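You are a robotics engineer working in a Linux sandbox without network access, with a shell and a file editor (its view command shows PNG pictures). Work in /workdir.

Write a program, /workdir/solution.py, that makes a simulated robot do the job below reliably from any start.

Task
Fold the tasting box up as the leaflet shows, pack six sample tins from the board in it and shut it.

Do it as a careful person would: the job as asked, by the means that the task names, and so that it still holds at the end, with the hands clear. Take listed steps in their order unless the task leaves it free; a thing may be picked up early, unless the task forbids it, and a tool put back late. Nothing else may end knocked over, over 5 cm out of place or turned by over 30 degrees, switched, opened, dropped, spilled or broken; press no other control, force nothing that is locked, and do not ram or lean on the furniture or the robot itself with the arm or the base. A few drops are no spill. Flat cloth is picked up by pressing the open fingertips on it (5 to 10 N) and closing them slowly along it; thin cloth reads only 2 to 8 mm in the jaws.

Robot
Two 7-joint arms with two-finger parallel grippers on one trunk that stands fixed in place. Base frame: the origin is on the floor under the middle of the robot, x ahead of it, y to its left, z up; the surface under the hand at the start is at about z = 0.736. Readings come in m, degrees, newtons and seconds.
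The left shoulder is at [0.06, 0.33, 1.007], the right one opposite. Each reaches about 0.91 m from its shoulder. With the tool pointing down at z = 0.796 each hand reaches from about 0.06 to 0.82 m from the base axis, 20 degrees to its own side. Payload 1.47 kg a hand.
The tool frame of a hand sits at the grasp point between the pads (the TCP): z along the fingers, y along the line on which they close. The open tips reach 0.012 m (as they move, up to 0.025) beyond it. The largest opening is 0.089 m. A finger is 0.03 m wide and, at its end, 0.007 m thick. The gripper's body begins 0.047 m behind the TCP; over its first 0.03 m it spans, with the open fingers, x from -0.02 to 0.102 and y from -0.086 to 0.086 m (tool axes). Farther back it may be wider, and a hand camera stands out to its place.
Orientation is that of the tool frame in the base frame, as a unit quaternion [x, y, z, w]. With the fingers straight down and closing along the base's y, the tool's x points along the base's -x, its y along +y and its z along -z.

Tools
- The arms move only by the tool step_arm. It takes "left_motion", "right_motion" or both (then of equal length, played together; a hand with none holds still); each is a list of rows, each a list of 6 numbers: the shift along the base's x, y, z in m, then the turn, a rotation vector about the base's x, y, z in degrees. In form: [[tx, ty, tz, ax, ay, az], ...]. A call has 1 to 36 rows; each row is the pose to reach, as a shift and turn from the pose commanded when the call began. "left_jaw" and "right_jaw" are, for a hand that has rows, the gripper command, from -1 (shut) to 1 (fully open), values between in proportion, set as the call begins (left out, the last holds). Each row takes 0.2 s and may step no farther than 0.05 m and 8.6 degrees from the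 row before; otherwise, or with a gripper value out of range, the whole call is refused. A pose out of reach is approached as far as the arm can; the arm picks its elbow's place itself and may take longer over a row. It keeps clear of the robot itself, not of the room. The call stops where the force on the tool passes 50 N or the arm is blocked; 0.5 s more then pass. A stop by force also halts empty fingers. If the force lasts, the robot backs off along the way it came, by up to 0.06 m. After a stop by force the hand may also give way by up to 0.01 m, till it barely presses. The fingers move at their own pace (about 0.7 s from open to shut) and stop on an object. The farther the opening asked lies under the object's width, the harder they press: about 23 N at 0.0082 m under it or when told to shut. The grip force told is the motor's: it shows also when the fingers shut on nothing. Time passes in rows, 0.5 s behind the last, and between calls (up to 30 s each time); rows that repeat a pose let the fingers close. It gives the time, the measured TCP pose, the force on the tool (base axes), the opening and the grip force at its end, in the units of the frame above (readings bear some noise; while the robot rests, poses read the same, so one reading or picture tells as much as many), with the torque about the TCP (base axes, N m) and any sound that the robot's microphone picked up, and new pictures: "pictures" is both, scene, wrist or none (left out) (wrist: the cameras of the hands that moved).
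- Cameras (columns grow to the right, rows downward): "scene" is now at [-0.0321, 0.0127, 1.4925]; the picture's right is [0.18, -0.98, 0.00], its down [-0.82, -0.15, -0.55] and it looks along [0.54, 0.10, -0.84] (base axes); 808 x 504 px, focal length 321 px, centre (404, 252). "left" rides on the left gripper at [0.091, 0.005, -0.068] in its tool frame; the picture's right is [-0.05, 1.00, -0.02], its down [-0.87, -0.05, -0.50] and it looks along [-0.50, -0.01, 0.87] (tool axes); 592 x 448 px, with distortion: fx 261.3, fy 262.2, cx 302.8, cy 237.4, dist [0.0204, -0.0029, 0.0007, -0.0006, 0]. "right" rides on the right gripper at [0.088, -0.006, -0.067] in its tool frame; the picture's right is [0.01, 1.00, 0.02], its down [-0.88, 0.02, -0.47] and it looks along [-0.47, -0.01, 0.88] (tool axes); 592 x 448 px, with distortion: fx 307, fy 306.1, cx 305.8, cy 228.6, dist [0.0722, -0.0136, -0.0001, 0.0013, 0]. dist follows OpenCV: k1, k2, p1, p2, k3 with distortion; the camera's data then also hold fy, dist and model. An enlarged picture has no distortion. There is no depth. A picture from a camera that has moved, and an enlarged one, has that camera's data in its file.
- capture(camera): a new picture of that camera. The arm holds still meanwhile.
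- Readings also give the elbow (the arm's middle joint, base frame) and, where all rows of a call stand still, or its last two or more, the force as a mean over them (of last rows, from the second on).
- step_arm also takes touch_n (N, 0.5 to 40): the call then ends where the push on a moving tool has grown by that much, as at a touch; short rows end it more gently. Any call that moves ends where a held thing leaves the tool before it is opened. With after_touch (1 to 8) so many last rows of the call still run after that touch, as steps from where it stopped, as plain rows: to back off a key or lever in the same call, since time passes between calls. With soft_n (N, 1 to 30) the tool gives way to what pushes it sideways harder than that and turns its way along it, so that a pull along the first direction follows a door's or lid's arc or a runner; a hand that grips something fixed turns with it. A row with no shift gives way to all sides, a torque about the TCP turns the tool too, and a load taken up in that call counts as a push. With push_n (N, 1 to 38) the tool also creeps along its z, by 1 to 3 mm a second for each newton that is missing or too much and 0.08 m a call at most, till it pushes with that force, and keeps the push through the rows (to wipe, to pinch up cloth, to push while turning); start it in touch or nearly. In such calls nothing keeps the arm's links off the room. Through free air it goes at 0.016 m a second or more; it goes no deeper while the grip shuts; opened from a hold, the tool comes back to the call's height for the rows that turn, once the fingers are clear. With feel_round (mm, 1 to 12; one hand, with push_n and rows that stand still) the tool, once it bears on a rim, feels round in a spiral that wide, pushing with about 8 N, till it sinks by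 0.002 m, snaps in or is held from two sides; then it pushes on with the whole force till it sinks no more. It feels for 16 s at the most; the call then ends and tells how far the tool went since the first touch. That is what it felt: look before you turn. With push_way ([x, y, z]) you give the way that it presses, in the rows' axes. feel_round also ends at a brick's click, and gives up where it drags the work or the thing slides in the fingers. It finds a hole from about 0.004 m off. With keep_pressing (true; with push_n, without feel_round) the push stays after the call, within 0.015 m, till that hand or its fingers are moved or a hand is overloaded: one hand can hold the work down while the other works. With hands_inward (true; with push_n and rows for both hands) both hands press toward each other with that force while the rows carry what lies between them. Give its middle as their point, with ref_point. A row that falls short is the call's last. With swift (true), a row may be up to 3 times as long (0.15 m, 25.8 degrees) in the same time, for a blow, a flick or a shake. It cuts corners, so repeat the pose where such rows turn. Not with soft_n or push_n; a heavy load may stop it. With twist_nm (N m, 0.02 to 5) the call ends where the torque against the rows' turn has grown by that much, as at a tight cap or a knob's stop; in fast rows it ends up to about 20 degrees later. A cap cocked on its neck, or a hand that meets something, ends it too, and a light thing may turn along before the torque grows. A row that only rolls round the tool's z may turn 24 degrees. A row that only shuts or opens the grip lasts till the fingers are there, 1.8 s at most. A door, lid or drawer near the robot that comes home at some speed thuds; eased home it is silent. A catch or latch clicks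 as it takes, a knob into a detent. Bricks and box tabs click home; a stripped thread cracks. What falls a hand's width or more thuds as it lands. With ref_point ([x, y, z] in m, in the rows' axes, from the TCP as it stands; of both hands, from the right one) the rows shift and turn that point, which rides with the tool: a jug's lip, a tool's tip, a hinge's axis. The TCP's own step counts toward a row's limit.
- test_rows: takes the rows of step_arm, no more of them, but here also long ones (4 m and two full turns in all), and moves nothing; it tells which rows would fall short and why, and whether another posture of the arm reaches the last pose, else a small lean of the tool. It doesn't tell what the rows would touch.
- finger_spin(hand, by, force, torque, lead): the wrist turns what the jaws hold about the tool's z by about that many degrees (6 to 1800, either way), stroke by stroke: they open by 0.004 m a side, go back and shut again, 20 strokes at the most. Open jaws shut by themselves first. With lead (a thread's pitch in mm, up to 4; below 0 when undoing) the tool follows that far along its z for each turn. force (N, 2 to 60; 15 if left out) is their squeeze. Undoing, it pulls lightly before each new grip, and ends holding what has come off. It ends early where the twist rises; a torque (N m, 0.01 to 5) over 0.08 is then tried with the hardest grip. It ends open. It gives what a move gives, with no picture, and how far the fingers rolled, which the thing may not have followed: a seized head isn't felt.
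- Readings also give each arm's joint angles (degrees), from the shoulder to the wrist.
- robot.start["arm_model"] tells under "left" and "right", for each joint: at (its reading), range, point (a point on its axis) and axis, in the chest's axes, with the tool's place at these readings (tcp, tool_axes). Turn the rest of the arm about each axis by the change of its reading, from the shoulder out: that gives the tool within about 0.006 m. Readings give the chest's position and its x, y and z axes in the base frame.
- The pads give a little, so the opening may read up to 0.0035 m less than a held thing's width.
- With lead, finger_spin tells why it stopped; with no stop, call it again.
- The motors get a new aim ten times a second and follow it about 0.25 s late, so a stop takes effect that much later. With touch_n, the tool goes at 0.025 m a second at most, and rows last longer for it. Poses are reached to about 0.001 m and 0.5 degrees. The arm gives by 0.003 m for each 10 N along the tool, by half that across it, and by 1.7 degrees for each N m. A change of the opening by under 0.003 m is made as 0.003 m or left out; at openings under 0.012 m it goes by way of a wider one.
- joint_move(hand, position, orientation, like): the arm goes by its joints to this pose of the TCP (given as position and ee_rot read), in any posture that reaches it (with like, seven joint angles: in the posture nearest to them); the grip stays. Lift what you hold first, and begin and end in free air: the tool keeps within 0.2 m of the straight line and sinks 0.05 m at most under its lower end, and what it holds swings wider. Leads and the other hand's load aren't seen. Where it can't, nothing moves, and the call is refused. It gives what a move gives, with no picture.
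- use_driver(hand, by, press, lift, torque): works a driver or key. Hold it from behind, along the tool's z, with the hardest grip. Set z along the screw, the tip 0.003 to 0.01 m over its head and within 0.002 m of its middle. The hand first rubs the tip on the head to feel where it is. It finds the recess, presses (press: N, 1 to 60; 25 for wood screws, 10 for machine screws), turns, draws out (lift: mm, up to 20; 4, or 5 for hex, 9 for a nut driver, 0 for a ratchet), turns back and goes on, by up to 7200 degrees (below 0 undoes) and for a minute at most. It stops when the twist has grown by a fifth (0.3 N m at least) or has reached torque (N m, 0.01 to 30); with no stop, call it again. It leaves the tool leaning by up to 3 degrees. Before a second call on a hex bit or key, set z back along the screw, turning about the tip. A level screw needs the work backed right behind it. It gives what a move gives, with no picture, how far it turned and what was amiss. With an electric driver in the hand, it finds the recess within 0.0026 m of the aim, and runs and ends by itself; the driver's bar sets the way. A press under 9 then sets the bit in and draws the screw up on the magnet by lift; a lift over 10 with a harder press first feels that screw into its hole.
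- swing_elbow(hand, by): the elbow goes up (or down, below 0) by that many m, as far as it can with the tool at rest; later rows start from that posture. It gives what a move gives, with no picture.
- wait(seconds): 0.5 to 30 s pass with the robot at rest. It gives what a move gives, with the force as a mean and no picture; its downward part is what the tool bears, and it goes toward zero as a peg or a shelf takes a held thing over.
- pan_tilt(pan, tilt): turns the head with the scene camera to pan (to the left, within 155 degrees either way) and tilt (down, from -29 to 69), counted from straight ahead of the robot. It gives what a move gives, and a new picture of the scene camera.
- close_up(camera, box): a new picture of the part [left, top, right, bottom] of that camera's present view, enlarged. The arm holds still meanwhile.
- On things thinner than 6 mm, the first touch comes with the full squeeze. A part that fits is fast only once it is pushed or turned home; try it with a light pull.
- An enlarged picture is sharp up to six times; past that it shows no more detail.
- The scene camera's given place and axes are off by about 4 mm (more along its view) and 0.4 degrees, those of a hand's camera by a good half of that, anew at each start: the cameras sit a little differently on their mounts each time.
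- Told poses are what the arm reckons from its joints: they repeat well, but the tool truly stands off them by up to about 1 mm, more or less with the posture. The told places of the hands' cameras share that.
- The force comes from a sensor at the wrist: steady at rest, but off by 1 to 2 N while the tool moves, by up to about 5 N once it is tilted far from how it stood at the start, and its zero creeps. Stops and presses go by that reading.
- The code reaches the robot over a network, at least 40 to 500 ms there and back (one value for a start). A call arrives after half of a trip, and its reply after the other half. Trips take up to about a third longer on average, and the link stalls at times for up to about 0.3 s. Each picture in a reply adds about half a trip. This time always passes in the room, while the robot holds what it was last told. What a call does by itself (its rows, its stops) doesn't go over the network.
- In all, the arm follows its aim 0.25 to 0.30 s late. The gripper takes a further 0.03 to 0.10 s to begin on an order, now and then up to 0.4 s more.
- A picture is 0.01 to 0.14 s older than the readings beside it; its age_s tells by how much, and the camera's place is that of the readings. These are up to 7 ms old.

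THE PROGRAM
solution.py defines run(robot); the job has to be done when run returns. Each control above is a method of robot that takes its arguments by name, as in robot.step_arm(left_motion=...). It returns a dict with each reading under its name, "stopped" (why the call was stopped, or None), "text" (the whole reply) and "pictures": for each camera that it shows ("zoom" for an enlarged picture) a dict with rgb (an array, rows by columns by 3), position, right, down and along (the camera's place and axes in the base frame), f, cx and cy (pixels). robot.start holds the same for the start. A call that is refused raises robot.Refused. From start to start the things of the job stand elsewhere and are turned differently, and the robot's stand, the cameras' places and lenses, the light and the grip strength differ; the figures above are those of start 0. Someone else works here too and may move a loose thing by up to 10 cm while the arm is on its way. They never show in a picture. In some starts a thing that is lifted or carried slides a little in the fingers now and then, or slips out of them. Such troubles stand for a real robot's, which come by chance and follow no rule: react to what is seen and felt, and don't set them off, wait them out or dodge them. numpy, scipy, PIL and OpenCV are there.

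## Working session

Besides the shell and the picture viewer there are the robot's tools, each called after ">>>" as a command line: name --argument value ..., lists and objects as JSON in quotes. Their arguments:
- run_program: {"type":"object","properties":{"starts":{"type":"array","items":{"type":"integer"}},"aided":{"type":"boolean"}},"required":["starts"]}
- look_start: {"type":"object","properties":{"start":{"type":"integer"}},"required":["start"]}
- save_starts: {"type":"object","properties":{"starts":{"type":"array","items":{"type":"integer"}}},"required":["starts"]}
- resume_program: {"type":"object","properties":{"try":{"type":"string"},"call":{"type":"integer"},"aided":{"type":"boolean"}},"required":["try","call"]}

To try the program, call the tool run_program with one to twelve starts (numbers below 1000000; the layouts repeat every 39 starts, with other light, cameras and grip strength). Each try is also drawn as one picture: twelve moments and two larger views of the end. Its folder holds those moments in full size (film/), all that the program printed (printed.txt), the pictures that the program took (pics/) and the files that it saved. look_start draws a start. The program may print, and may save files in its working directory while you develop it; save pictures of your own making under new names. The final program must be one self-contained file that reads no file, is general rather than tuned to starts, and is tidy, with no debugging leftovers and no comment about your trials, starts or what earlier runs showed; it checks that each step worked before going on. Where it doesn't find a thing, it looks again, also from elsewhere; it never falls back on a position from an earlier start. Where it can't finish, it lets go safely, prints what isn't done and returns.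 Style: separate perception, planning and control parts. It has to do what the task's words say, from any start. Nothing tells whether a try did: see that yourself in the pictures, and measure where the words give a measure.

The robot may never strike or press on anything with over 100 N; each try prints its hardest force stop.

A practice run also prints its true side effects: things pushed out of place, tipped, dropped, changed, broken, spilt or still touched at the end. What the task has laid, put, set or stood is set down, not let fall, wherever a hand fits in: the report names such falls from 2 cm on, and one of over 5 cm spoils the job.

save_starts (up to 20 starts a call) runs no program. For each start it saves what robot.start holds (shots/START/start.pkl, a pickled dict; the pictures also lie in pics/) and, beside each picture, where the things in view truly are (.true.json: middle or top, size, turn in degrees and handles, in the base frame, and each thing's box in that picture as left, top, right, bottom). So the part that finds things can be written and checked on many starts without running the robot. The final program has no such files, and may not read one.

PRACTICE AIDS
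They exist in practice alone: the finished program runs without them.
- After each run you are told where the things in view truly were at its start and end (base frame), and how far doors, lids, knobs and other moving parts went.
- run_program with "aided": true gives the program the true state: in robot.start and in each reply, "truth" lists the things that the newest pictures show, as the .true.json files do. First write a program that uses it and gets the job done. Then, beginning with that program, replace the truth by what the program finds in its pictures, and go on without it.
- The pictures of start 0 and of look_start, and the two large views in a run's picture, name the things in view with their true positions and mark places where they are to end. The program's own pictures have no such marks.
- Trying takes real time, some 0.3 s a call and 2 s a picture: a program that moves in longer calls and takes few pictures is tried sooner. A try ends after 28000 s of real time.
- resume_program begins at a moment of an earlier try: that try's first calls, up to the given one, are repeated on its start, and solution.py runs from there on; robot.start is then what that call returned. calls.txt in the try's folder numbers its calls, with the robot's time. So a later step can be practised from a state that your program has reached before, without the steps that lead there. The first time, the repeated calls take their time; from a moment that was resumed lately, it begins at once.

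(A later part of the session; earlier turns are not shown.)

View /workdir/view/sv0.png

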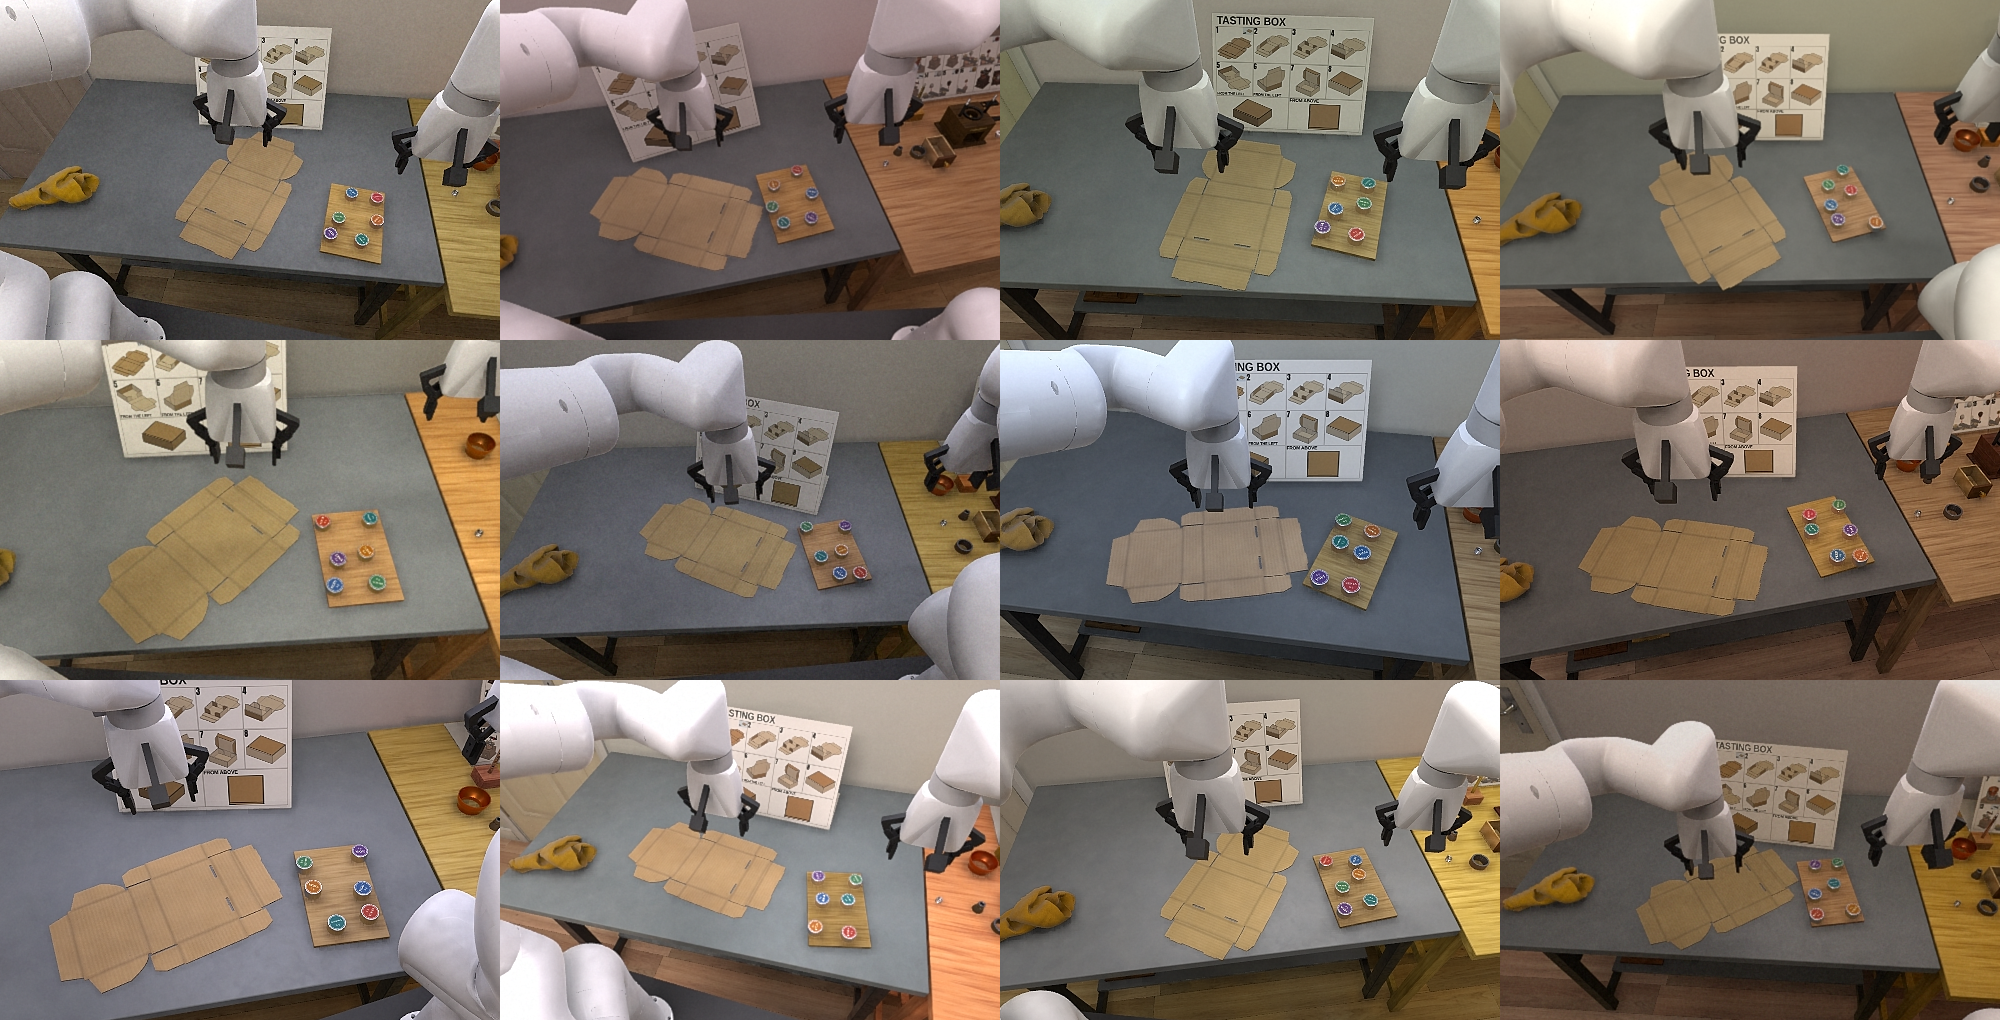

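View /workdir/view/sv12.png

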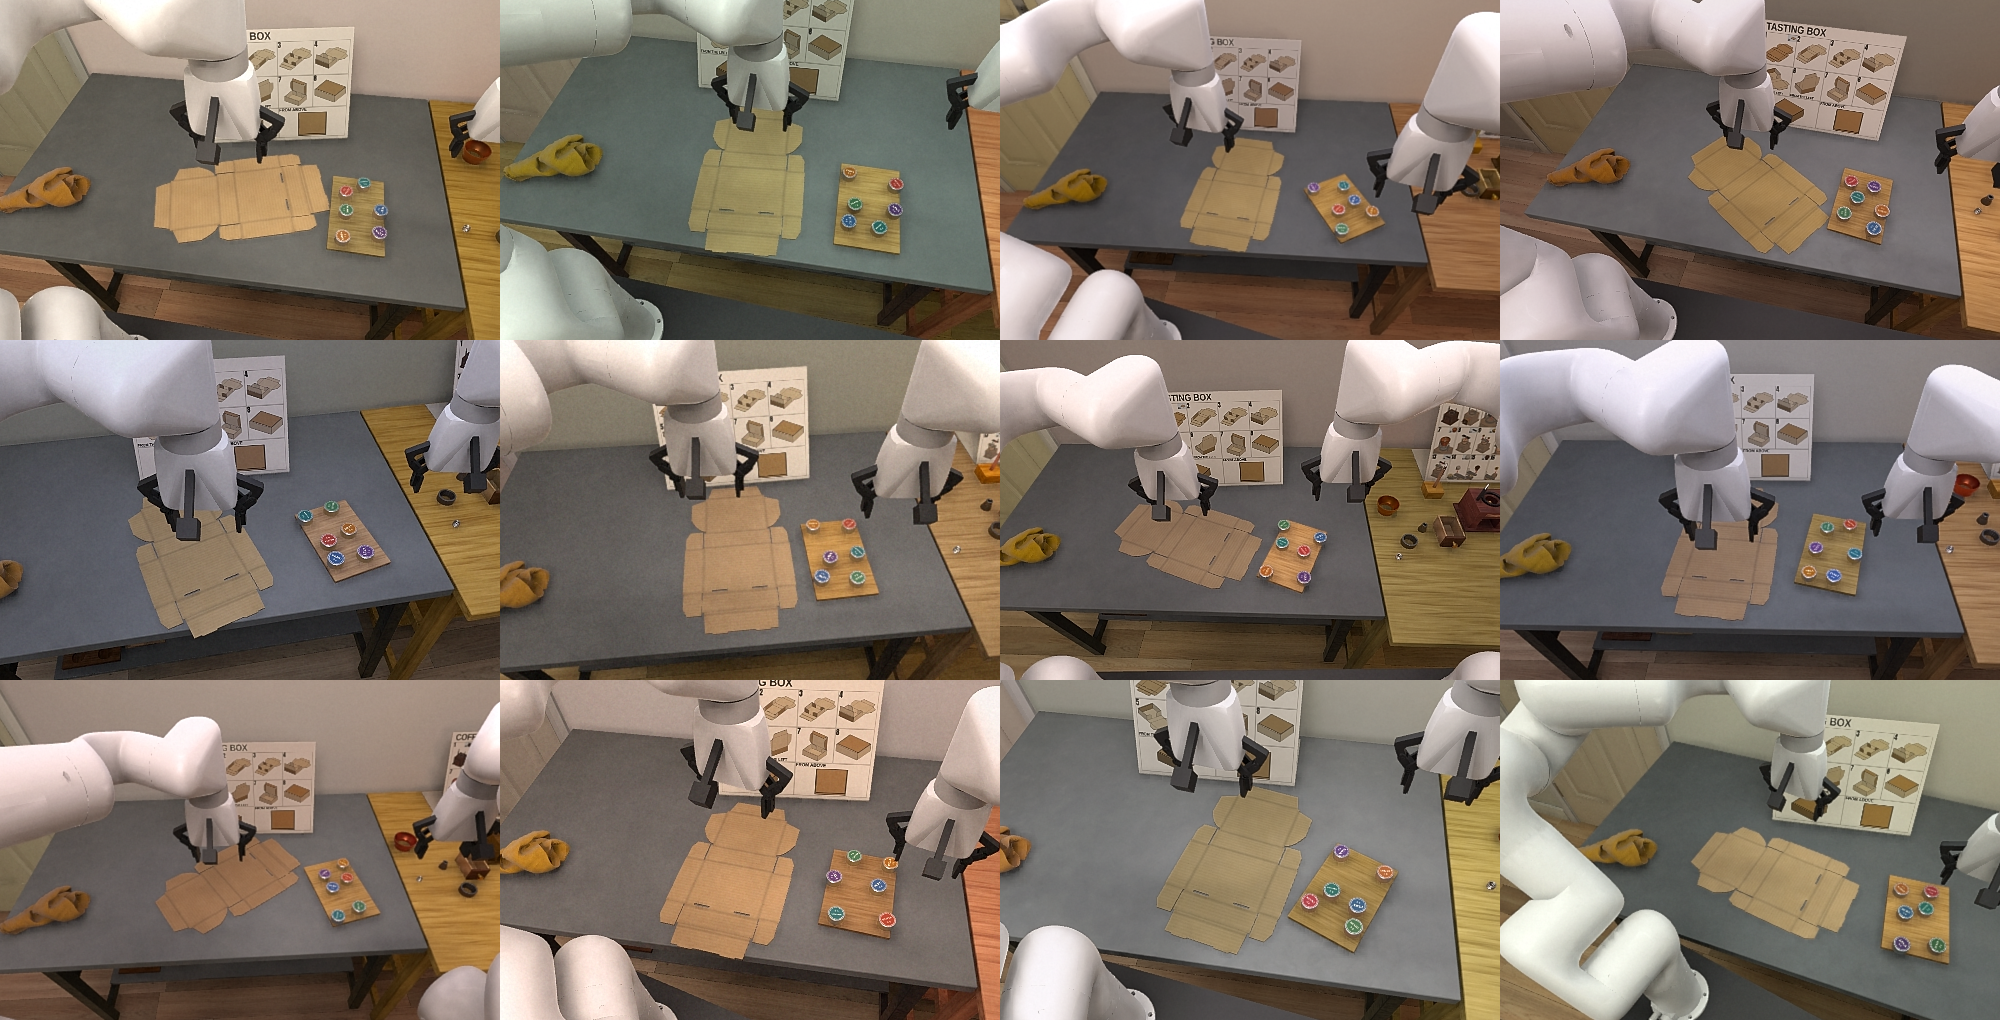

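```bash
cd /workdir && cat > solution.py <<'E'
import numpy as np, json
def run(robot):
    print(json.dumps(robot.start.get('truth')))
    n=8
    r=robot.step_arm(left_motion=[[-0.1*i/n,0.35*i/n,0.0,0,0,0] for i in range(1,n+1)],right_motion=[[-0.1*i/n,-0.2*i/n,0.0,0,0,0] for i in range(1,n+1)],pictures='scene')
    print(r['text']); print(r.keys())
    p=r['pictures']['scene']
    def px(P):
        d=np.array(P)-p['position']; return np.array([p['cx']+p['f']*d@p['right']/(d@p['along']),p['cy']+p['f']*d@p['down']/(d@p['along'])])
    for box in ([330,45,520,185],[335,55,425,110],[415,55,505,110],[335,95,425,150],[415,95,505,150],[335,130,505,185],[270,170,470,340]):
        r=robot.close_up(camera='scene',box=box)
        print(r['text'][:300]); print(json.dumps(r.get('truth')))
        print({k:v for k,v in r['pictures']['zoom'].items() if k!='rgb'}, r['pictures']['zoom']['rgb'].shape)
    r=robot.close_up(camera='scene',box=[320,175,440,225])
    print(json.dumps(r.get('truth')))
E
```

```text
(no output)
```

>>> run_program --starts '[2]' --aided true

```text
start 2: the program ran to its end; ended at 8 s after 9 calls; force stops 0; side effects: none; picture: runs/004_start2/film.png
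truly, at the start (base frame, m): tasting box middle [0.552, 0.159, 0.744], turned -97.0 degrees; sample tin middle [0.529, -0.057, 0.764], turned -16.0 degrees; tasting box inside top [0.553, 0.159, 0.745], turned -97.0 degrees; sample tin middle [0.676, -0.095, 0.764], turned 92.0 degrees; sample tin middle [0.515, -0.132, 0.764], turned 132.0 degrees; sample tin middle [0.585, -0.087, 0.764], turned -33.0 degrees; sample tin middle [0.674, -0.169, 0.764], turned -41.0 degrees; sample tin middle [0.607, -0.154, 0.764], turned -102.0 degrees; tasting box wall top middle [0.432, 0.174, 0.744], turned to -0.0 degrees (shut 90.0, open 0.0); tasting box inner wall middle [0.405, 0.177, 0.744], turned to 0.0 degrees (shut 90.0, open 0.0); tasting box front wall middle [0.459, 0.17, 0.744], turned to -0.0 degrees (shut 90.0, open 0.0); tasting box right front ear middle [0.444, 0.061, 0.744], turned to -0.0 degrees (shut 90.0, open 0.0); tasting box left front ear middle [0.471, 0.28, 0.744], turned to -0.0 degrees (shut 90.0, open 0.0); tasting box right side middle [0.538, 0.049, 0.744], turned to 0.0 degrees (shut 90.0, open 0.0); tasting box left side middle [0.565, 0.269, 0.744], turned to 0.0 degrees (shut 90.0, open 0.0); board middle [0.599, -0.129, 0.747], turned -102.0 degrees
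truly, at the end (base frame, m): tasting box middle [0.552, 0.159, 0.744], turned -97.0 degrees; sample tin middle [0.529, -0.057, 0.764], turned -16.0 degrees; tasting box inside top [0.553, 0.159, 0.745], turned -97.0 degrees; sample tin middle [0.676, -0.095, 0.764], turned 92.0 degrees; sample tin middle [0.515, -0.132, 0.764], turned 132.0 degrees; sample tin middle [0.585, -0.087, 0.764], turned -33.0 degrees; sample tin middle [0.674, -0.169, 0.764], turned -41.0 degrees; sample tin middle [0.607, -0.154, 0.764], turned -102.0 degrees; napkin middle [0.532, 0.687, 0.761], its own corners [[0.532, 0.685, 0.743], [0.579, 0.607, 0.757], [0.6, 0.669, 0.743], [0.446, 0.795, 0.773]], 25% lying open; burr spring middle [0.599, -0.421, 0.748], turned -118.0 degrees; tasting box left front ear middle [0.471, 0.28, 0.744], turned to -0.0 degrees (shut 90.0, open 0.0)
truly, parts that move: tasting box wall top turns from 90 (shut) to 0 (open) degrees: -0 at the start, -0 to -0 on the way, -0 at the end; tasting box inner wall turns from 90 (shut) to 0 (open) degrees: 0 at the start, 0 to 0 on the way, 0 at the end; tasting box front wall turns from 90 (shut) to 0 (open) degrees: -0 at the start, -0 to -0 on the way, -0 at the end; tasting box right front ear turns from 90 (shut) to 0 (open) degrees: -0 at the start, -0 to -0 on the way, -0 at the end; tasting box left front ear turns from 90 (shut) to 0 (open) degrees: -0 at the start, -0 to -0 on the way, -0 at the end; tasting box right side turns from 90 (shut) to 0 (open) degrees: 0 at the start, 0 to 0 on the way, 0 at the end; tasting box left side turns from 90 (shut) to 0 (open) degrees: 0 at the start, 0 to 0 on the way, 0 at the end
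0.685, 0.743], [0.579, 0.607, 0.757], [0.6, 0.669, 0.743], [0.446, 0.795, 0.773]], "lies_open": 0.25}, {"name": "burr spring", "centre": [0.599, -0.421, 0.748], "size": [0.016, 0.016, 0.013], "yaw": -118.0, "tilt": 0, "foot_top_z": [0.742, 0.755]}, {"name": "tasting box left front ear", "centre": [0.471, 0.28, 0.744], "handles": [[0.447, 0.273, 0.744]], "moves": "turns", "axis": [0.12, 0.99, 0.0], "pivot": [0.5, 0.277, 0.744], "now": -0.0, "shut_open": [90.0, 0.0]}]
{'position': array([-0.0251,  0.0057,  1.5003]), 'right': array([ 0.074 , -0.9973,  0.    ]), 'down': array([-0.7711, -0.0572, -0.6341]), 'along': array([ 0.6324,  0.0469, -0.7732]), 'f': 1211.9, 'cx': 504.8, 'cy': 243.1, 'age_s': 0.115} (504, 808, 3)
[{"name": "tasting box", "centre": [0.552, 0.159, 0.744], "size": [0.173, 0.138, 0.003], "yaw": -97.0, "tilt": 0, "foot_top_z": [0.742, 0.745]}, {"name": "sample tin", "centre": [0.529, -0.057, 0.764], "size": [0.036, 0.036, 0.022], "yaw": -16.0, "tilt": 0, "foot_top_z": [0.753, 0.775]}, {"name": "tasting box inside", "top": [0.553, 0.159, 0.745], "size": [0.146, 0.101], "yaw": -97.0}, {"name": "sample tin", "centre": [0.676, -0.095, 0.764], "size": [0.036, 0.036, 0.022], "yaw": 92.0, "tilt": 0, "foot_top_z": [0.753, 0.775]}, {"name": "sample tin", "centre": [0.515, -0.132, 0.764], "size": [0.036, 0.036, 0.022], "yaw": 132.0, "tilt": 0, "foot_top_z": [0.753, 0.775]}, {"name": "sample tin", "centre": [0.585, -0.087, 0.764], "size": [0.036, 0.036, 0.022], "yaw": -33.0, "tilt": 0, "foot_top_z": [0.753, 0.775]}, {"name": "sample tin", "centre": [0.674, -0.169, 0.764], "size": [0.036, 0.036, 0.022], "yaw": -41.0, "tilt": 0, "foot_top_z": [0.753, 0.775]}, {"name": "sample tin", "centre": [0.607, -0.154, 0.764], "size": [0.036, 0.036, 0.022], "yaw": -102.0, "tilt": 0,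 "foot_top_z": [0.753, 0.775]}, {"name": "napkin", "centre": [0.532, 0.687, 0.761], "corners": [[0.446, 0.795, 0.773], [0.516, 0.594, 0.754], [0.597, 0.617, 0.745], [0.474, 0.815, 0.753]], "top_z": 0.802, "own_corners": [[0.532, 0.685, 0.743], [0.579, 0.607, 0.757], [0.6, 0.669, 0.743], [0.446, 0.795, 0.773]], "lies_open": 0.25}, {"name": "burr spring", "centre": [0.599, -0.421, 0.748], "size": [0.016, 0.016, 0.013], "yaw": -118.0, "tilt": 0, "foot_top_z": [0.742, 0.755]}, {"name": "tasting box left front ear", "centre": [0.471, 0.28, 0.744], "handles": [[0.447, 0.273, 0.744]], "moves": "turns", "axis": [0.12, 0.99, 0.0], "pivot": [0.5, 0.277, 0.744], "now": -0.0, "shut_open": [90.0, 0.0]}]
```

```bash
cd /workdir && ls -R runs/004_start2; cat runs/004_start2/calls.txt; cut -c1-600 runs/004_start2/printed.txt | head -60
```

```text
runs/004_start2:
calls.txt
film
film.png
pics
printed.txt
solution.py

runs/004_start2/film:
00_0s.png
01_0s.png
02_0s.png
03_3s.png
04_3s.png
05_3s.png
06_3s.png
07_3s.png
08_3s.png
09_8s.png
10_8s.png
11_8s.png

runs/004_start2/pics:
000_left.json
000_left.png
000_right.json
000_right.png
000_scene.json
000_scene.png
001_scene.json
001_scene.png
002_zoom.json
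002_zoom.png
003_zoom.json
003_zoom.png
004_zoom.json
004_zoom.png
005_zoom.json
005_zoom.png
006_zoom.json
006_zoom.png
007_zoom.json
007_zoom.png
008_zoom.json
008_zoom.png
009_zoom.json
009_zoom.png
1 3.2 s step_arm
2 3.7 s close_up
3 4.3 s close_up
4 4.9 s close_up
5 5.5 s close_up
6 6.1 s close_up
7 6.6 s close_up
8 7.2 s close_up
9 7.8 s close_up
[{"name": "tasting box", "centre": [0.552, 0.159, 0.744], "size": [0.173, 0.138, 0.003], "yaw": -97.0, "tilt": 0, "foot_top_z": [0.742, 0.745]}, {"name": "sample tin", "centre": [0.529, -0.057, 0.764], "size": [0.036, 0.036, 0.022], "yaw": -16.0, "tilt": 0, "foot_top_z": [0.753, 0.775]}, {"name": "tasting box inside", "top": [0.553, 0.159, 0.745], "size": [0.146, 0.101], "yaw": -97.0}, {"name": "sample tin", "centre": [0.676, -0.095, 0.764], "size": [0.036, 0.036, 0.022], "yaw": 92.0, "tilt": 0, "foot_top_z": [0.753, 0.775]}, {"name": "sample tin", "centre": [0.515, -0.132, 0.764], "size": [0.
clock: 3.2
left_position: [0.3296, 0.5238, 1.0566]
left_ee_rot: [0.0, 1.0, 0.0, 0.0]
left_ft_force: [0.2, -0.4, 0.1]
left_wrist_torque: [0.06, 0.03, 0.0]
left_finger_gap: 0.0887
left_gripper_force: 0.2
left_joint angles: [52.2, -65.9, -48.4, 124.4, -45.1, 105.6, -167.6]
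left_elbow: [-0.0641, 0.5541, 1.1579]
right_position: [0.3253, -0.3817, 1.0612]
right_ee_rot: [0.0, 1.0, -0.001, 0.0]
right_ft_force: [0.2, 0.4, 0.2]
right_wrist_torque: [-0.06, 0.05, 0.0]
right_finger_gap: 0.0887
right_gripper_force: 0.1
right_joint angles: [47.1, -55.7, -34.3, 134.3, -28.0, 95.4, -156.8]
right_elbow: [-0.066, -0.5101, 1.208]
left joints allow a turn about the tool's z of: [40.0, -360.0]
right joints allow a turn about the tool's z of: [360.0, -80.0]
chest position: [-0.0, 0.0, 1.007]
chest axes: [[1.0, 0.0, 0.0], [0.0, 1.0, 0.0], [0.0, 0.0, 1.0]]
head pan, tilt: [4.2, 50.6]
dict_keys(['stopped', 'text', 'clock', 'left_position', 'left_ee_rot', 'left_ft_force', 'left_wrist_torque', 'left_finger_gap', 'left_gripper_force', 'left_joint angles', 'left_elbow', 'right_position', 'right_ee_rot', 'right_ft_force', 'right_wrist_torque', 'right_finger_gap', 'right_gripper_force', 'right_joint angles', 'right_elbow', "left joints allow a turn about the tool's z of", "right joints allow a turn about the tool's z of", 'chest position', 'chest axes', 'head pan, tilt', 'truth', 'pictures'])
3.60 times; it has an f, cx and cy of its own
[{"name": "tasting box", "centre": [0.552, 0.159, 0.744], "size": [0.173, 0.138, 0.003], "yaw": -97.0, "tilt": 0, "foot_top_z": [0.742, 0.745]}, {"name": "sample tin", "centre": [0.529, -0.057, 0.764], "size": [0.036, 0.036, 0.022], "yaw": -16.0, "tilt": 0, "foot_top_z": [0.753, 0.775]}, {"name": "tasting box inside", "top": [0.553, 0.159, 0.745], "size": [0.146, 0.101], "yaw": -97.0}, {"name": "sample tin", "centre": [0.676, -0.095, 0.764], "size": [0.036, 0.036, 0.022], "yaw": 92.0, "tilt": 0, "foot_top_z": [0.753, 0.775]}, {"name": "sample tin", "centre": [0.515, -0.132, 0.764], "size": [0.
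{'position': array([-0.0251,  0.0057,  1.5003]), 'right': array([ 0.074 , -0.9973,  0.    ]), 'down': array([-0.7711, -0.0572, -0.6341]), 'along': array([ 0.6324,  0.0469, -0.7732]), 'f': 1471.6, 'cx': 328.4, 'cy': 745.2, 'age_s': 0.105} (504, 808, 3)
8.98 times; it has an f, cx and cy of its own
[{"name": "tasting box", "centre": [0.552, 0.159, 0.744], "size": [0.173, 0.138, 0.003], "yaw": -97.0, "tilt": 0, "foot_top_z": [0.742, 0.745]}, {"name": "sample tin", "centre": [0.529, -0.057, 0.764], "size": [0.036, 0.036, 0.022], "yaw": -16.0, "tilt": 0, "foot_top_z": [0.753, 0.775]}, {"name": "tasting box inside", "top": [0.553, 0.159, 0.745], "size": [0.146, 0.101], "yaw": -97.0}, {"name": "sample tin", "centre": [0.676, -0.095, 0.764], "size": [0.036, 0.036, 0.022], "yaw": 92.0, "tilt": 0, "foot_top_z": [0.753, 0.775]}, {"name": "sample tin", "centre": [0.515, -0.132, 0.764], "size": [0.
{'position': array([-0.0251,  0.0057,  1.5003]), 'right': array([ 0.074 , -0.9973,  0.    ]), 'down': array([-0.7711, -0.0572, -0.6341]), 'along': array([ 0.6324,  0.0469, -0.7732]), 'f': 3669.8, 'cx': 619.5, 'cy': 1773.7, 'age_s': 0.109} (504, 808, 3)
8.98 times; it has an f, cx and cy of its own
[{"name": "tasting box", "centre": [0.552, 0.159, 0.744], "size": [0.173, 0.138, 0.003], "yaw": -97.0, "tilt": 0, "foot_top_z": [0.742, 0.745]}, {"name": "sample tin", "centre": [0.529, -0.057, 0.764], "size": [0.036, 0.036, 0.022], "yaw": -16.0, "tilt": 0, "foot_top_z": [0.753, 0.775]}, {"name": "tasting box inside", "top": [0.553, 0.159, 0.745], "size": [0.146, 0.101], "yaw": -97.0}, {"name": "sample tin", "centre": [0.676, -0.095, 0.764], "size": [0.036, 0.036, 0.022], "yaw": 92.0, "tilt": 0, "foot_top_z": [0.753, 0.775]}, {"name": "sample tin", "centre": [0.515, -0.132, 0.764], "size": [0.
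{'position': array([-0.0251,  0.0057,  1.5003]), 'right': array([ 0.074 , -0.9973,  0.    ]), 'down': array([-0.7711, -0.0572, -0.6341]), 'along': array([ 0.6324,  0.0469, -0.7732]), 'f': 3669.8, 'cx': -98.8, 'cy': 1773.7, 'age_s': 0.113} (504, 808, 3)
8.98 times; it has an f, cx and cy of its own
[{"name": "tasting box", "centre": [0.552, 0.159, 0.744], "size": [0.173, 0.138, 0.003], "yaw": -97.0, "tilt": 0, "foot_top_z": [0.742, 0.745]}, {"name": "sample tin", "centre": [0.529, -0.057, 0.764], "size": [0.036, 0.036, 0.022], "yaw": -16.0, "tilt": 0, "foot_top_z": [0.753, 0.775]}, {"name": "tasting box inside", "top": [0.553, 0.159, 0.745], "size": [0.146, 0.101], "yaw": -97.0}, {"name": "sample tin", "centre": [0.676, -0.095, 0.764], "size": [0.036, 0.036, 0.022], "yaw": 92.0, "tilt": 0, "foot_top_z": [0.753, 0.775]}, {"name": "sample tin", "centre": [0.515, -0.132, 0.764], "size": [0.
{'position': array([-0.0251,  0.0057,  1.5003]), 'right': array([ 0.074 , -0.9973,  0.    ]), 'down': array([-0.7711, -0.0572, -0.6341]), 'along': array([ 0.6324,  0.0469, -0.7732]), 'f': 3669.8, 'cx': 619.5, 'cy': 1414.6, 'age_s': 0.093} (504, 808, 3)
8.98 times; it has an f, cx and cy of its own
[{"name": "tasting box", "centre": [0.552, 0.159, 0.744], "size": [0.173, 0.138, 0.003], "yaw": -97.0, "tilt": 0, "foot_top_z": [0.742, 0.745]}, {"name": "sample tin", "centre": [0.529, -0.057, 0.764], "size": [0.036, 0.036, 0.022], "yaw": -16.0, "tilt": 0, "foot_top_z": [0.753, 0.775]}, {"name": "tasting box inside", "top": [0.553, 0.159, 0.745], "size": [0.146, 0.101], "yaw": -97.0}, {"name": "sample tin", "centre": [0.676, -0.095, 0.764], "size": [0.036, 0.036, 0.022], "yaw": 92.0, "tilt": 0, "foot_top_z": [0.753, 0.775]}, {"name": "sample tin", "centre": [0.515, -0.132, 0.764], "size": [0.
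{'position': array([-0.0251,  0.0057,  1.5003]), 'right': array([ 0.074 , -0.9973,  0.    ]), 'down': array([-0.7711, -0.0572, -0.6341]), 'along': array([ 0.6324,  0.0469, -0.7732]), 'f': 3669.8, 'cx': -98.8, 'cy': 1414.6, 'age_s': 0.114} (504, 808, 3)
4.75 times; it has an f, cx and cy of its own
[{"name": "tasting box", "centre": [0.552, 0.159, 0.744], "size": [0.173, 0.138, 0.003], "yaw": -97.0, "tilt": 0, "foot_top_z": [0.742, 0.745]}, {"name": "sample tin", "centre": [0.529, -0.057, 0.764], "size": [0.036, 0.036, 0.022], "yaw": -16.0, "tilt": 0, "foot_top_z": [0.753, 0.775]}, {"name": "tasting box inside", "top": [0.553, 0.159, 0.745], "size": [0.146, 0.101], "yaw": -97.0}, {"name": "sample tin", "centre": [0.676, -0.095, 0.764], "size": [0.036, 0.036, 0.022], "yaw": 92.0, "tilt": 0, "foot_top_z": [0.753, 0.775]}, {"name": "sample tin", "centre": [0.515, -0.132, 0.764], "size": [0.
{'position': array([-0.0251,  0.0057,  1.5003]), 'right': array([ 0.074 , -0.9973,  0.    ]), 'down': array([-0.7711, -0.0572, -0.6341]), 'along': array([ 0.6324,  0.0469, -0.7732]), 'f': 1942.8, 'cx': 328.0, 'cy': 701.2, 'age_s': 0.098} (504, 808, 3)
2.96 times; it has an f, cx and cy of its own
[{"name": "tasting box", "centre": [0.552, 0.159, 0.744], "size": [0.173, 0.138, 0.003], "yaw": -97.0, "tilt": 0, "foot_top_z": [0.742, 0.745]}, {"name": "sample tin", "centre": [0.529, -0.057, 0.764], "size": [0.036, 0.036, 0.022], "yaw": -16.0, "tilt": 0, "foot_top_z": [0.753, 0.775]}, {"name": "tasting box inside", "top": [0.553, 0.159, 0.745], "size": [0.146, 0.101], "yaw": -97.0}, {"name": "sample tin", "centre": [0.676, -0.095, 0.764], "size": [0.036, 0.036, 0.022], "yaw": 92.0, "tilt": 0, "foot_top_z": [0.753, 0.775]}, {"name": "sample tin", "centre": [0.515, -0.132, 0.764], "size": [0.
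{'position': array([-0.0251,  0.0057,  1.5003]), 'right': array([ 0.074 , -0.9973,  0.    ]), 'down': array([-0.7711, -0.0572, -0.6341]), 'along': array([ 0.6324,  0.0469, -0.7732]), 'f': 1211.9, 'cx': 504.8, 'cy': 243.1, 'age_s': 0.115} (504, 808, 3)
[{"name": "tasting box", "centre": [0.552, 0.159, 0.744], "size": [0.173, 0.138, 0.003], "yaw": -97.0, "tilt": 0, "foot_top_z": [0.742, 0.745]}, {"name": "sample tin", "centre": [0.529, -0.057, 0.764], "size": [0.036, 0.036, 0.022], "yaw": -16.0, "tilt": 0, "foot_top_z": [0.753, 0.775]}, {"name": "tasting box inside", "top": [0.553, 0.159, 0.745], "size": [0.146, 0.101], "yaw": -97.0}, {"name": "sample tin", "centre": [0.676, -0.095, 0.764], "size": [0.036, 0.036, 0.022], "yaw": 92.0, "tilt": 0, "foot_top_z": [0.753, 0.775]}, {"name": "sample tin", "centre": [0.515, -0.132, 0.764], "size": [0.
```

View /workdir/runs/004_start2/film.png

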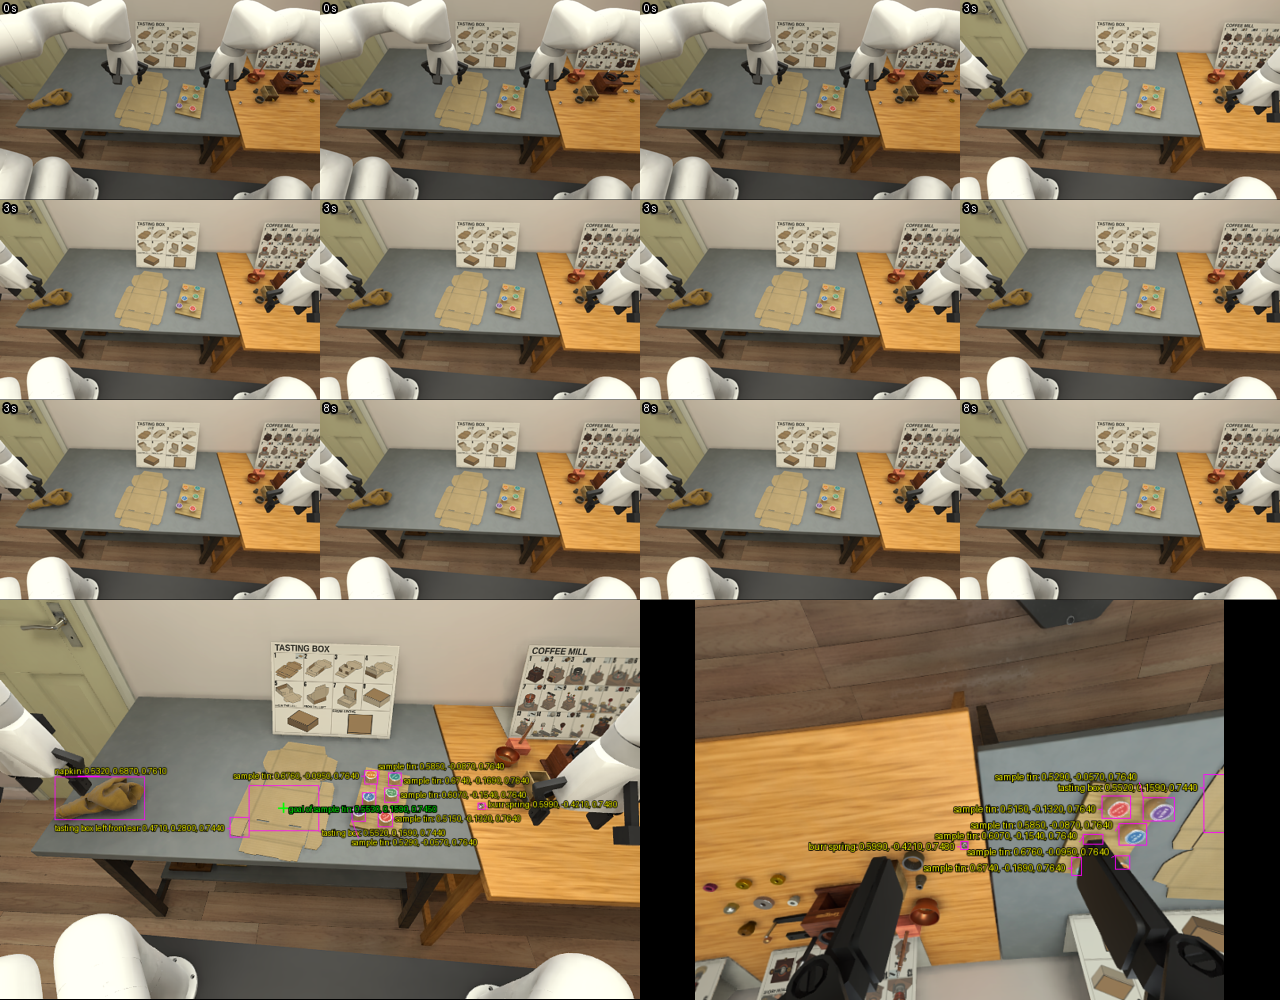

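```bash
cd /workdir && python3 -c "
import cv2,numpy as np
I=lambda n:cv2.imread(f'runs/004_start2/pics/00{n}_zoom.png')
cv2.imwrite('view/a.png',np.vstack([np.hstack([I(3),I(4)]),np.hstack([I(5),I(6)]),np.hstack([I(7),I(8)])]))"
```

```text
(no output)
```

View /workdir/view/a.png

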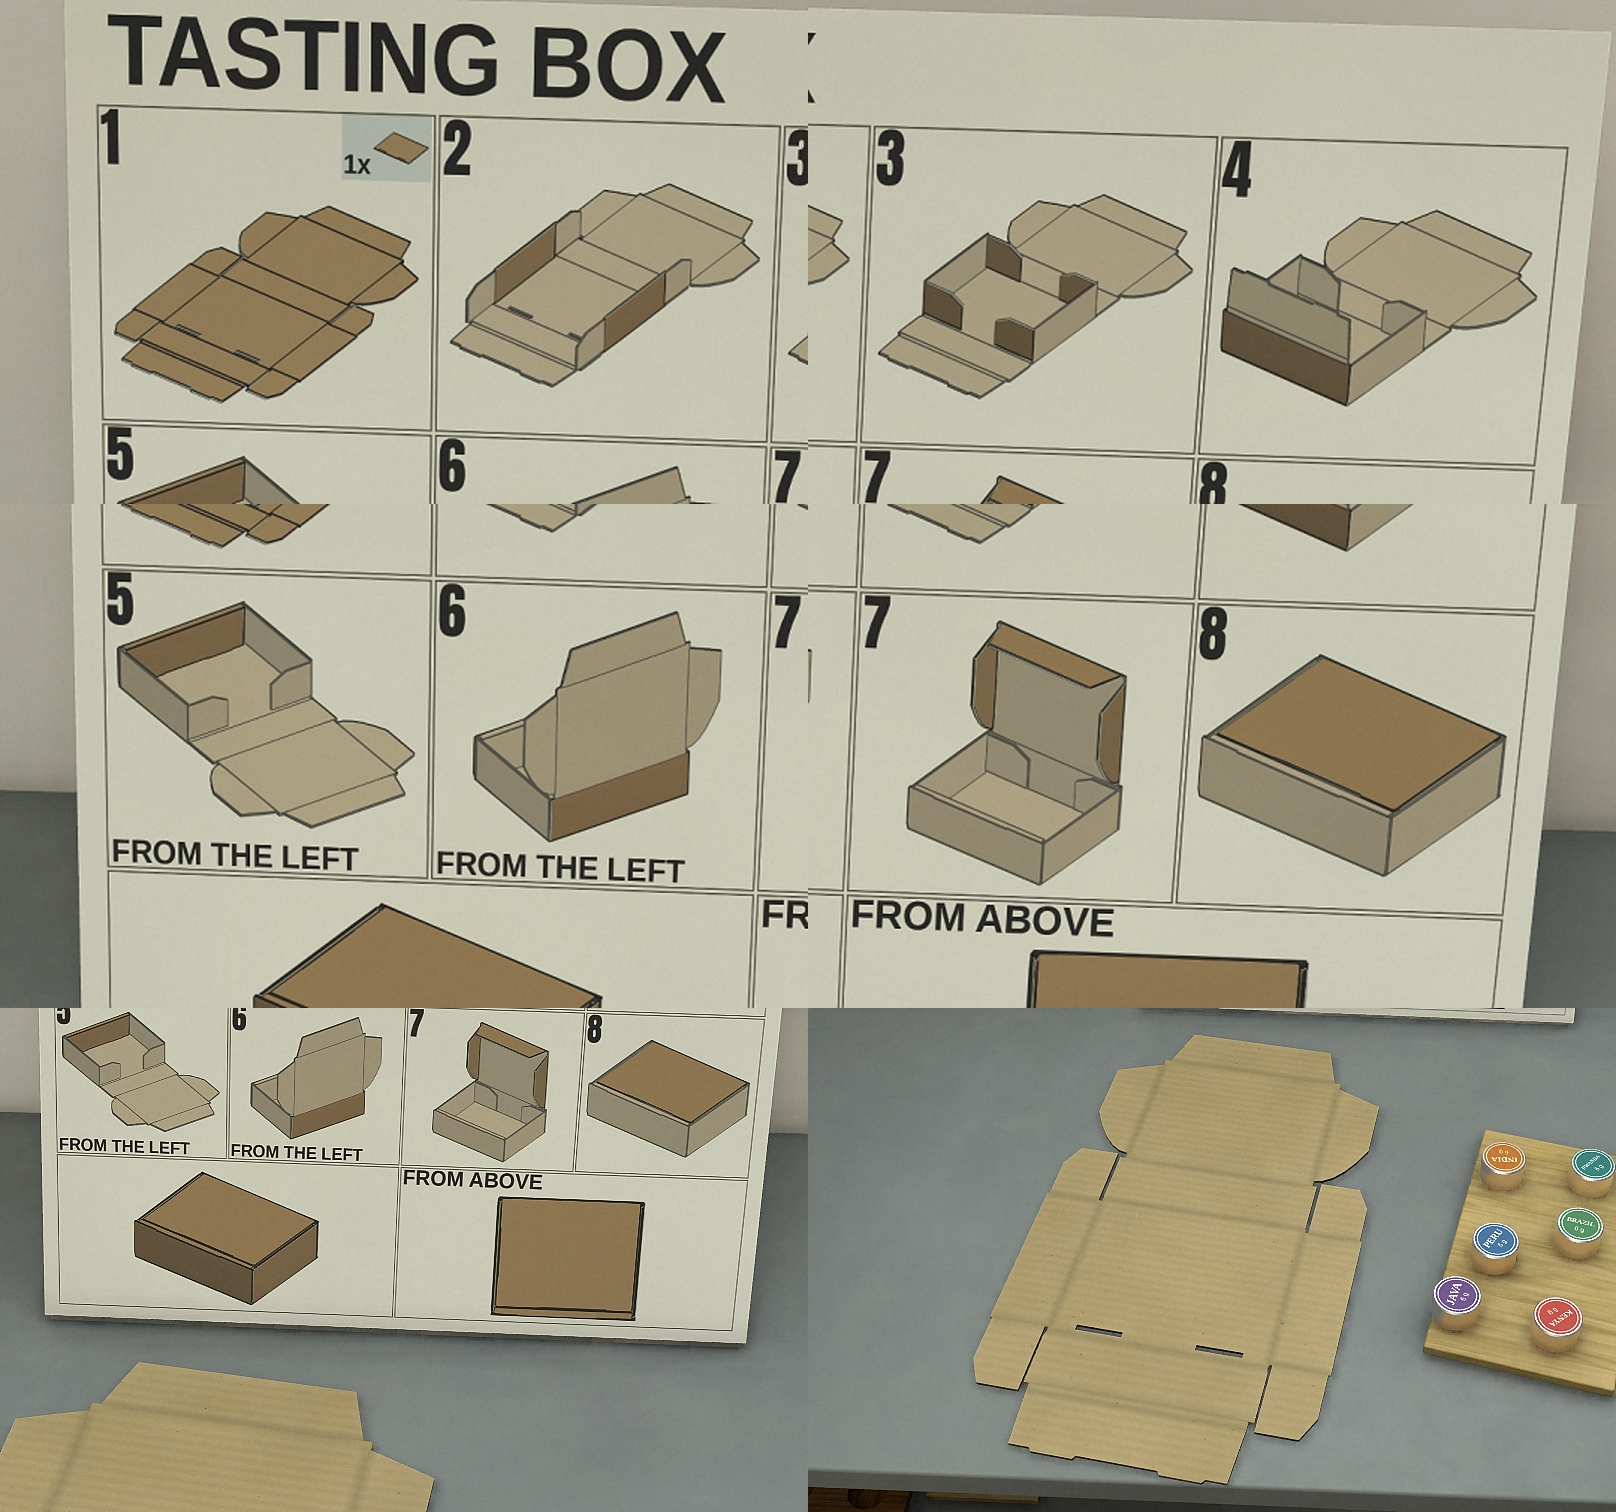

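```bash
cd /workdir
cat > dev/lib0.py <<'E'
import numpy as np, json, pickle
from scipy.spatial.transform import Rotation as Rot

def unit(v):
    v=np.asarray(v,float); return v/np.linalg.norm(v)
def frame(z,y=None,x=None):
    z=unit(z)
    if y is not None:
        y=np.asarray(y,float); y=unit(y-z*(y@z)); x=np.cross(y,z)
    else:
        x=np.asarray(x,float); x=unit(x-z*(x@z)); y=np.cross(z,x)
    return np.column_stack([x,y,z])
def rot(axis,deg): return Rot.from_rotvec(unit(axis)*np.radians(deg)).as_matrix()
class Bot:
    def __init__(s,robot):
        s.r=robot; s.truth={}; s.take(robot.start); s.cmd={h:s.pose(h) for h in('left','right')}
    def take(s,r):
        if 'left_position' in r: s.last=r
        for t in r.get('truth') or []:
            s.truth[t['name'].replace('tasting box ','')]=t
        s.fresh={t['name'].replace('tasting box ',''):t for t in r.get('truth') or []}
        return r
    def pose(s,h): return np.array(s.last[h+'_position'],float),Rot.from_quat(s.last[h+'_ee_rot']).as_matrix()
    def sync(s,h): s.cmd[h]=s.pose(h)
    def F(s,h): return np.array(s.last[h+'_ft_force'])
    def path(s,paths,step=0.03,dstep=7,jaw={},**kw):
        n=len(next(iter(paths.values()))); dense={h:[] for h in paths}; prev=dict(s.cmd)
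        for i in range(n):
            k=1
            for h in paths:
                p,R=paths[h][i]
                k=max(k,np.linalg.norm(np.array(p)-prev[h][0])/step,np.degrees(Rot.from_matrix(R@prev[h][1].T).magnitude())/dstep)
            k=int(np.ceil(k-1e-6))
            for h in paths:
                p,R=paths[h][i]; p=np.array(p,float); p0,R0=prev[h]; rv=Rot.from_matrix(R@R0.T).as_rotvec()
                dense[h]+=[(p0+(p-p0)*j/k,Rot.from_rotvec(rv*j/k).as_matrix()@R0) for j in range(1,k+1)]
                prev[h]=(p,R)
        N=len(next(iter(dense.values())))
        for a in range(0,N,36):
            args=dict(kw)
            if a+36<N: args.pop('pictures',None)
            for h in paths:
                p0,R0=s.cmd[h]
                args[h+'_motion']=[[*map(float,p-p0),*map(float,np.degrees(Rot.from_matrix(R@R0.T).as_rotvec()))] for p,R in dense[h][a:a+36]]
                if h in jaw and a==0: args[h+'_jaw']=float(np.clip(jaw[h]/0.089*2-1,-1,1))
            r=s.take(s.r.step_arm(**args))
            for h in paths: s.cmd[h]=dense[h][min(N,a+36)-1]
            extra=[l for l in r['text'].split('\n') if not l.startswith(('left_','right_','clock','chest','head','left joints','right joints'))]
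            if extra: print('  >',' | '.join(extra)[:300])
            if r['stopped']:
                for h in paths: s.sync(h)
                break
        return r
    def go(s,h,p,R=None,jaw=None,**kw):
        return s.path({h:[(np.array(p,float),s.cmd[h][1] if R is None else R)]},jaw={} if jaw is None else {h:jaw},**kw)
    def jaw(s,h,g): return s.go(h,*s.cmd[h],jaw=g)
    def jmove(s,h,p,R,like=None):
        kw={} if like is None else dict(like=list(map(float,like)))
        r=s.take(s.r.joint_move(hand=h,position=list(map(float,p)),orientation=list(map(float,Rot.from_matrix(R).as_quat())),**kw))
        s.cmd[h]=(np.array(p,float),R)
        if r['stopped']: print('jm stopped',r['stopped']); s.sync(h)
        return r
    def zoom(s,cam,P,half,pic=None):
        p=pic or s.take(s.r.capture(camera=cam))['pictures'][cam]
        d=np.array(P)-p['position']; z=d@p['along']; u=p['cx']+p['f']*(d@p['right'])/z; v=p['cy']+p['f']*(d@p['down'])/z
        H,W=p['rgb'].shape[:2]; hw=p['f']*half/z; hh=hw*H/W
        return s.take(s.r.close_up(camera=cam,box=[int(max(0,u-hw)),int(max(0,v-hh)),int(min(W,u+hw)),int(min(H,v+hh))]))
DOWN=frame([0,0,-1],y=[0,1,0])
E
cat > dev/e1.py <<'E'
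def run(robot):
    b=Bot(robot); sc=robot.start['pictures']['scene']
    b.go('right',[0.33,-0.38,1.06])
    c=np.array([0.552,0.159,0.744])
    Rv=rot([0,1,0],28)@DOWN
    for dx in (-0.1,0.0,0.12,0.2):
        b.go('left',c+[dx-0.0,-0.12*dx,0.13],Rv,jaw=0.089,pictures='wrist')
        print(list(b.fresh)); print(b.last['left_position'])
    b.go('left',c+[0.1,0,0.3],Rv,pictures='wrist')
    b.go('left',c+[0.2,-0.03,0.08],DOWN,pictures='wrist');print(list(b.fresh))
    json.dump(b.truth,open('truth.json','w'))
    b.go('left',[0.4,0.1,1.1],DOWN)
    P=np.array([0.36,0.02,1.1]); v=unit(P-sc['position']); z=unit(np.cross(v,[0,0,1]))
    for R in (frame(z,x=v),frame(z,x=-v),frame(z,y=v),):
        try:
            b.jmove('left',P,R)
        except robot.Refused as e:
            print(e); continue
        for g in (0.089,0.045,0):
            b.jaw('left',g); b.zoom('scene',P-0.04*z,0.14,sc)
            print(b.last['left_position'],b.last['left_ee_rot'],b.last['left_finger_gap'])
        b.zoom('scene',P-0.0*z,0.05,sc)
        b.zoom('scene',P-0.15*z,0.25,sc)
E
cat dev/lib0.py dev/e1.py > solution.py
```

```text
(no output)
```

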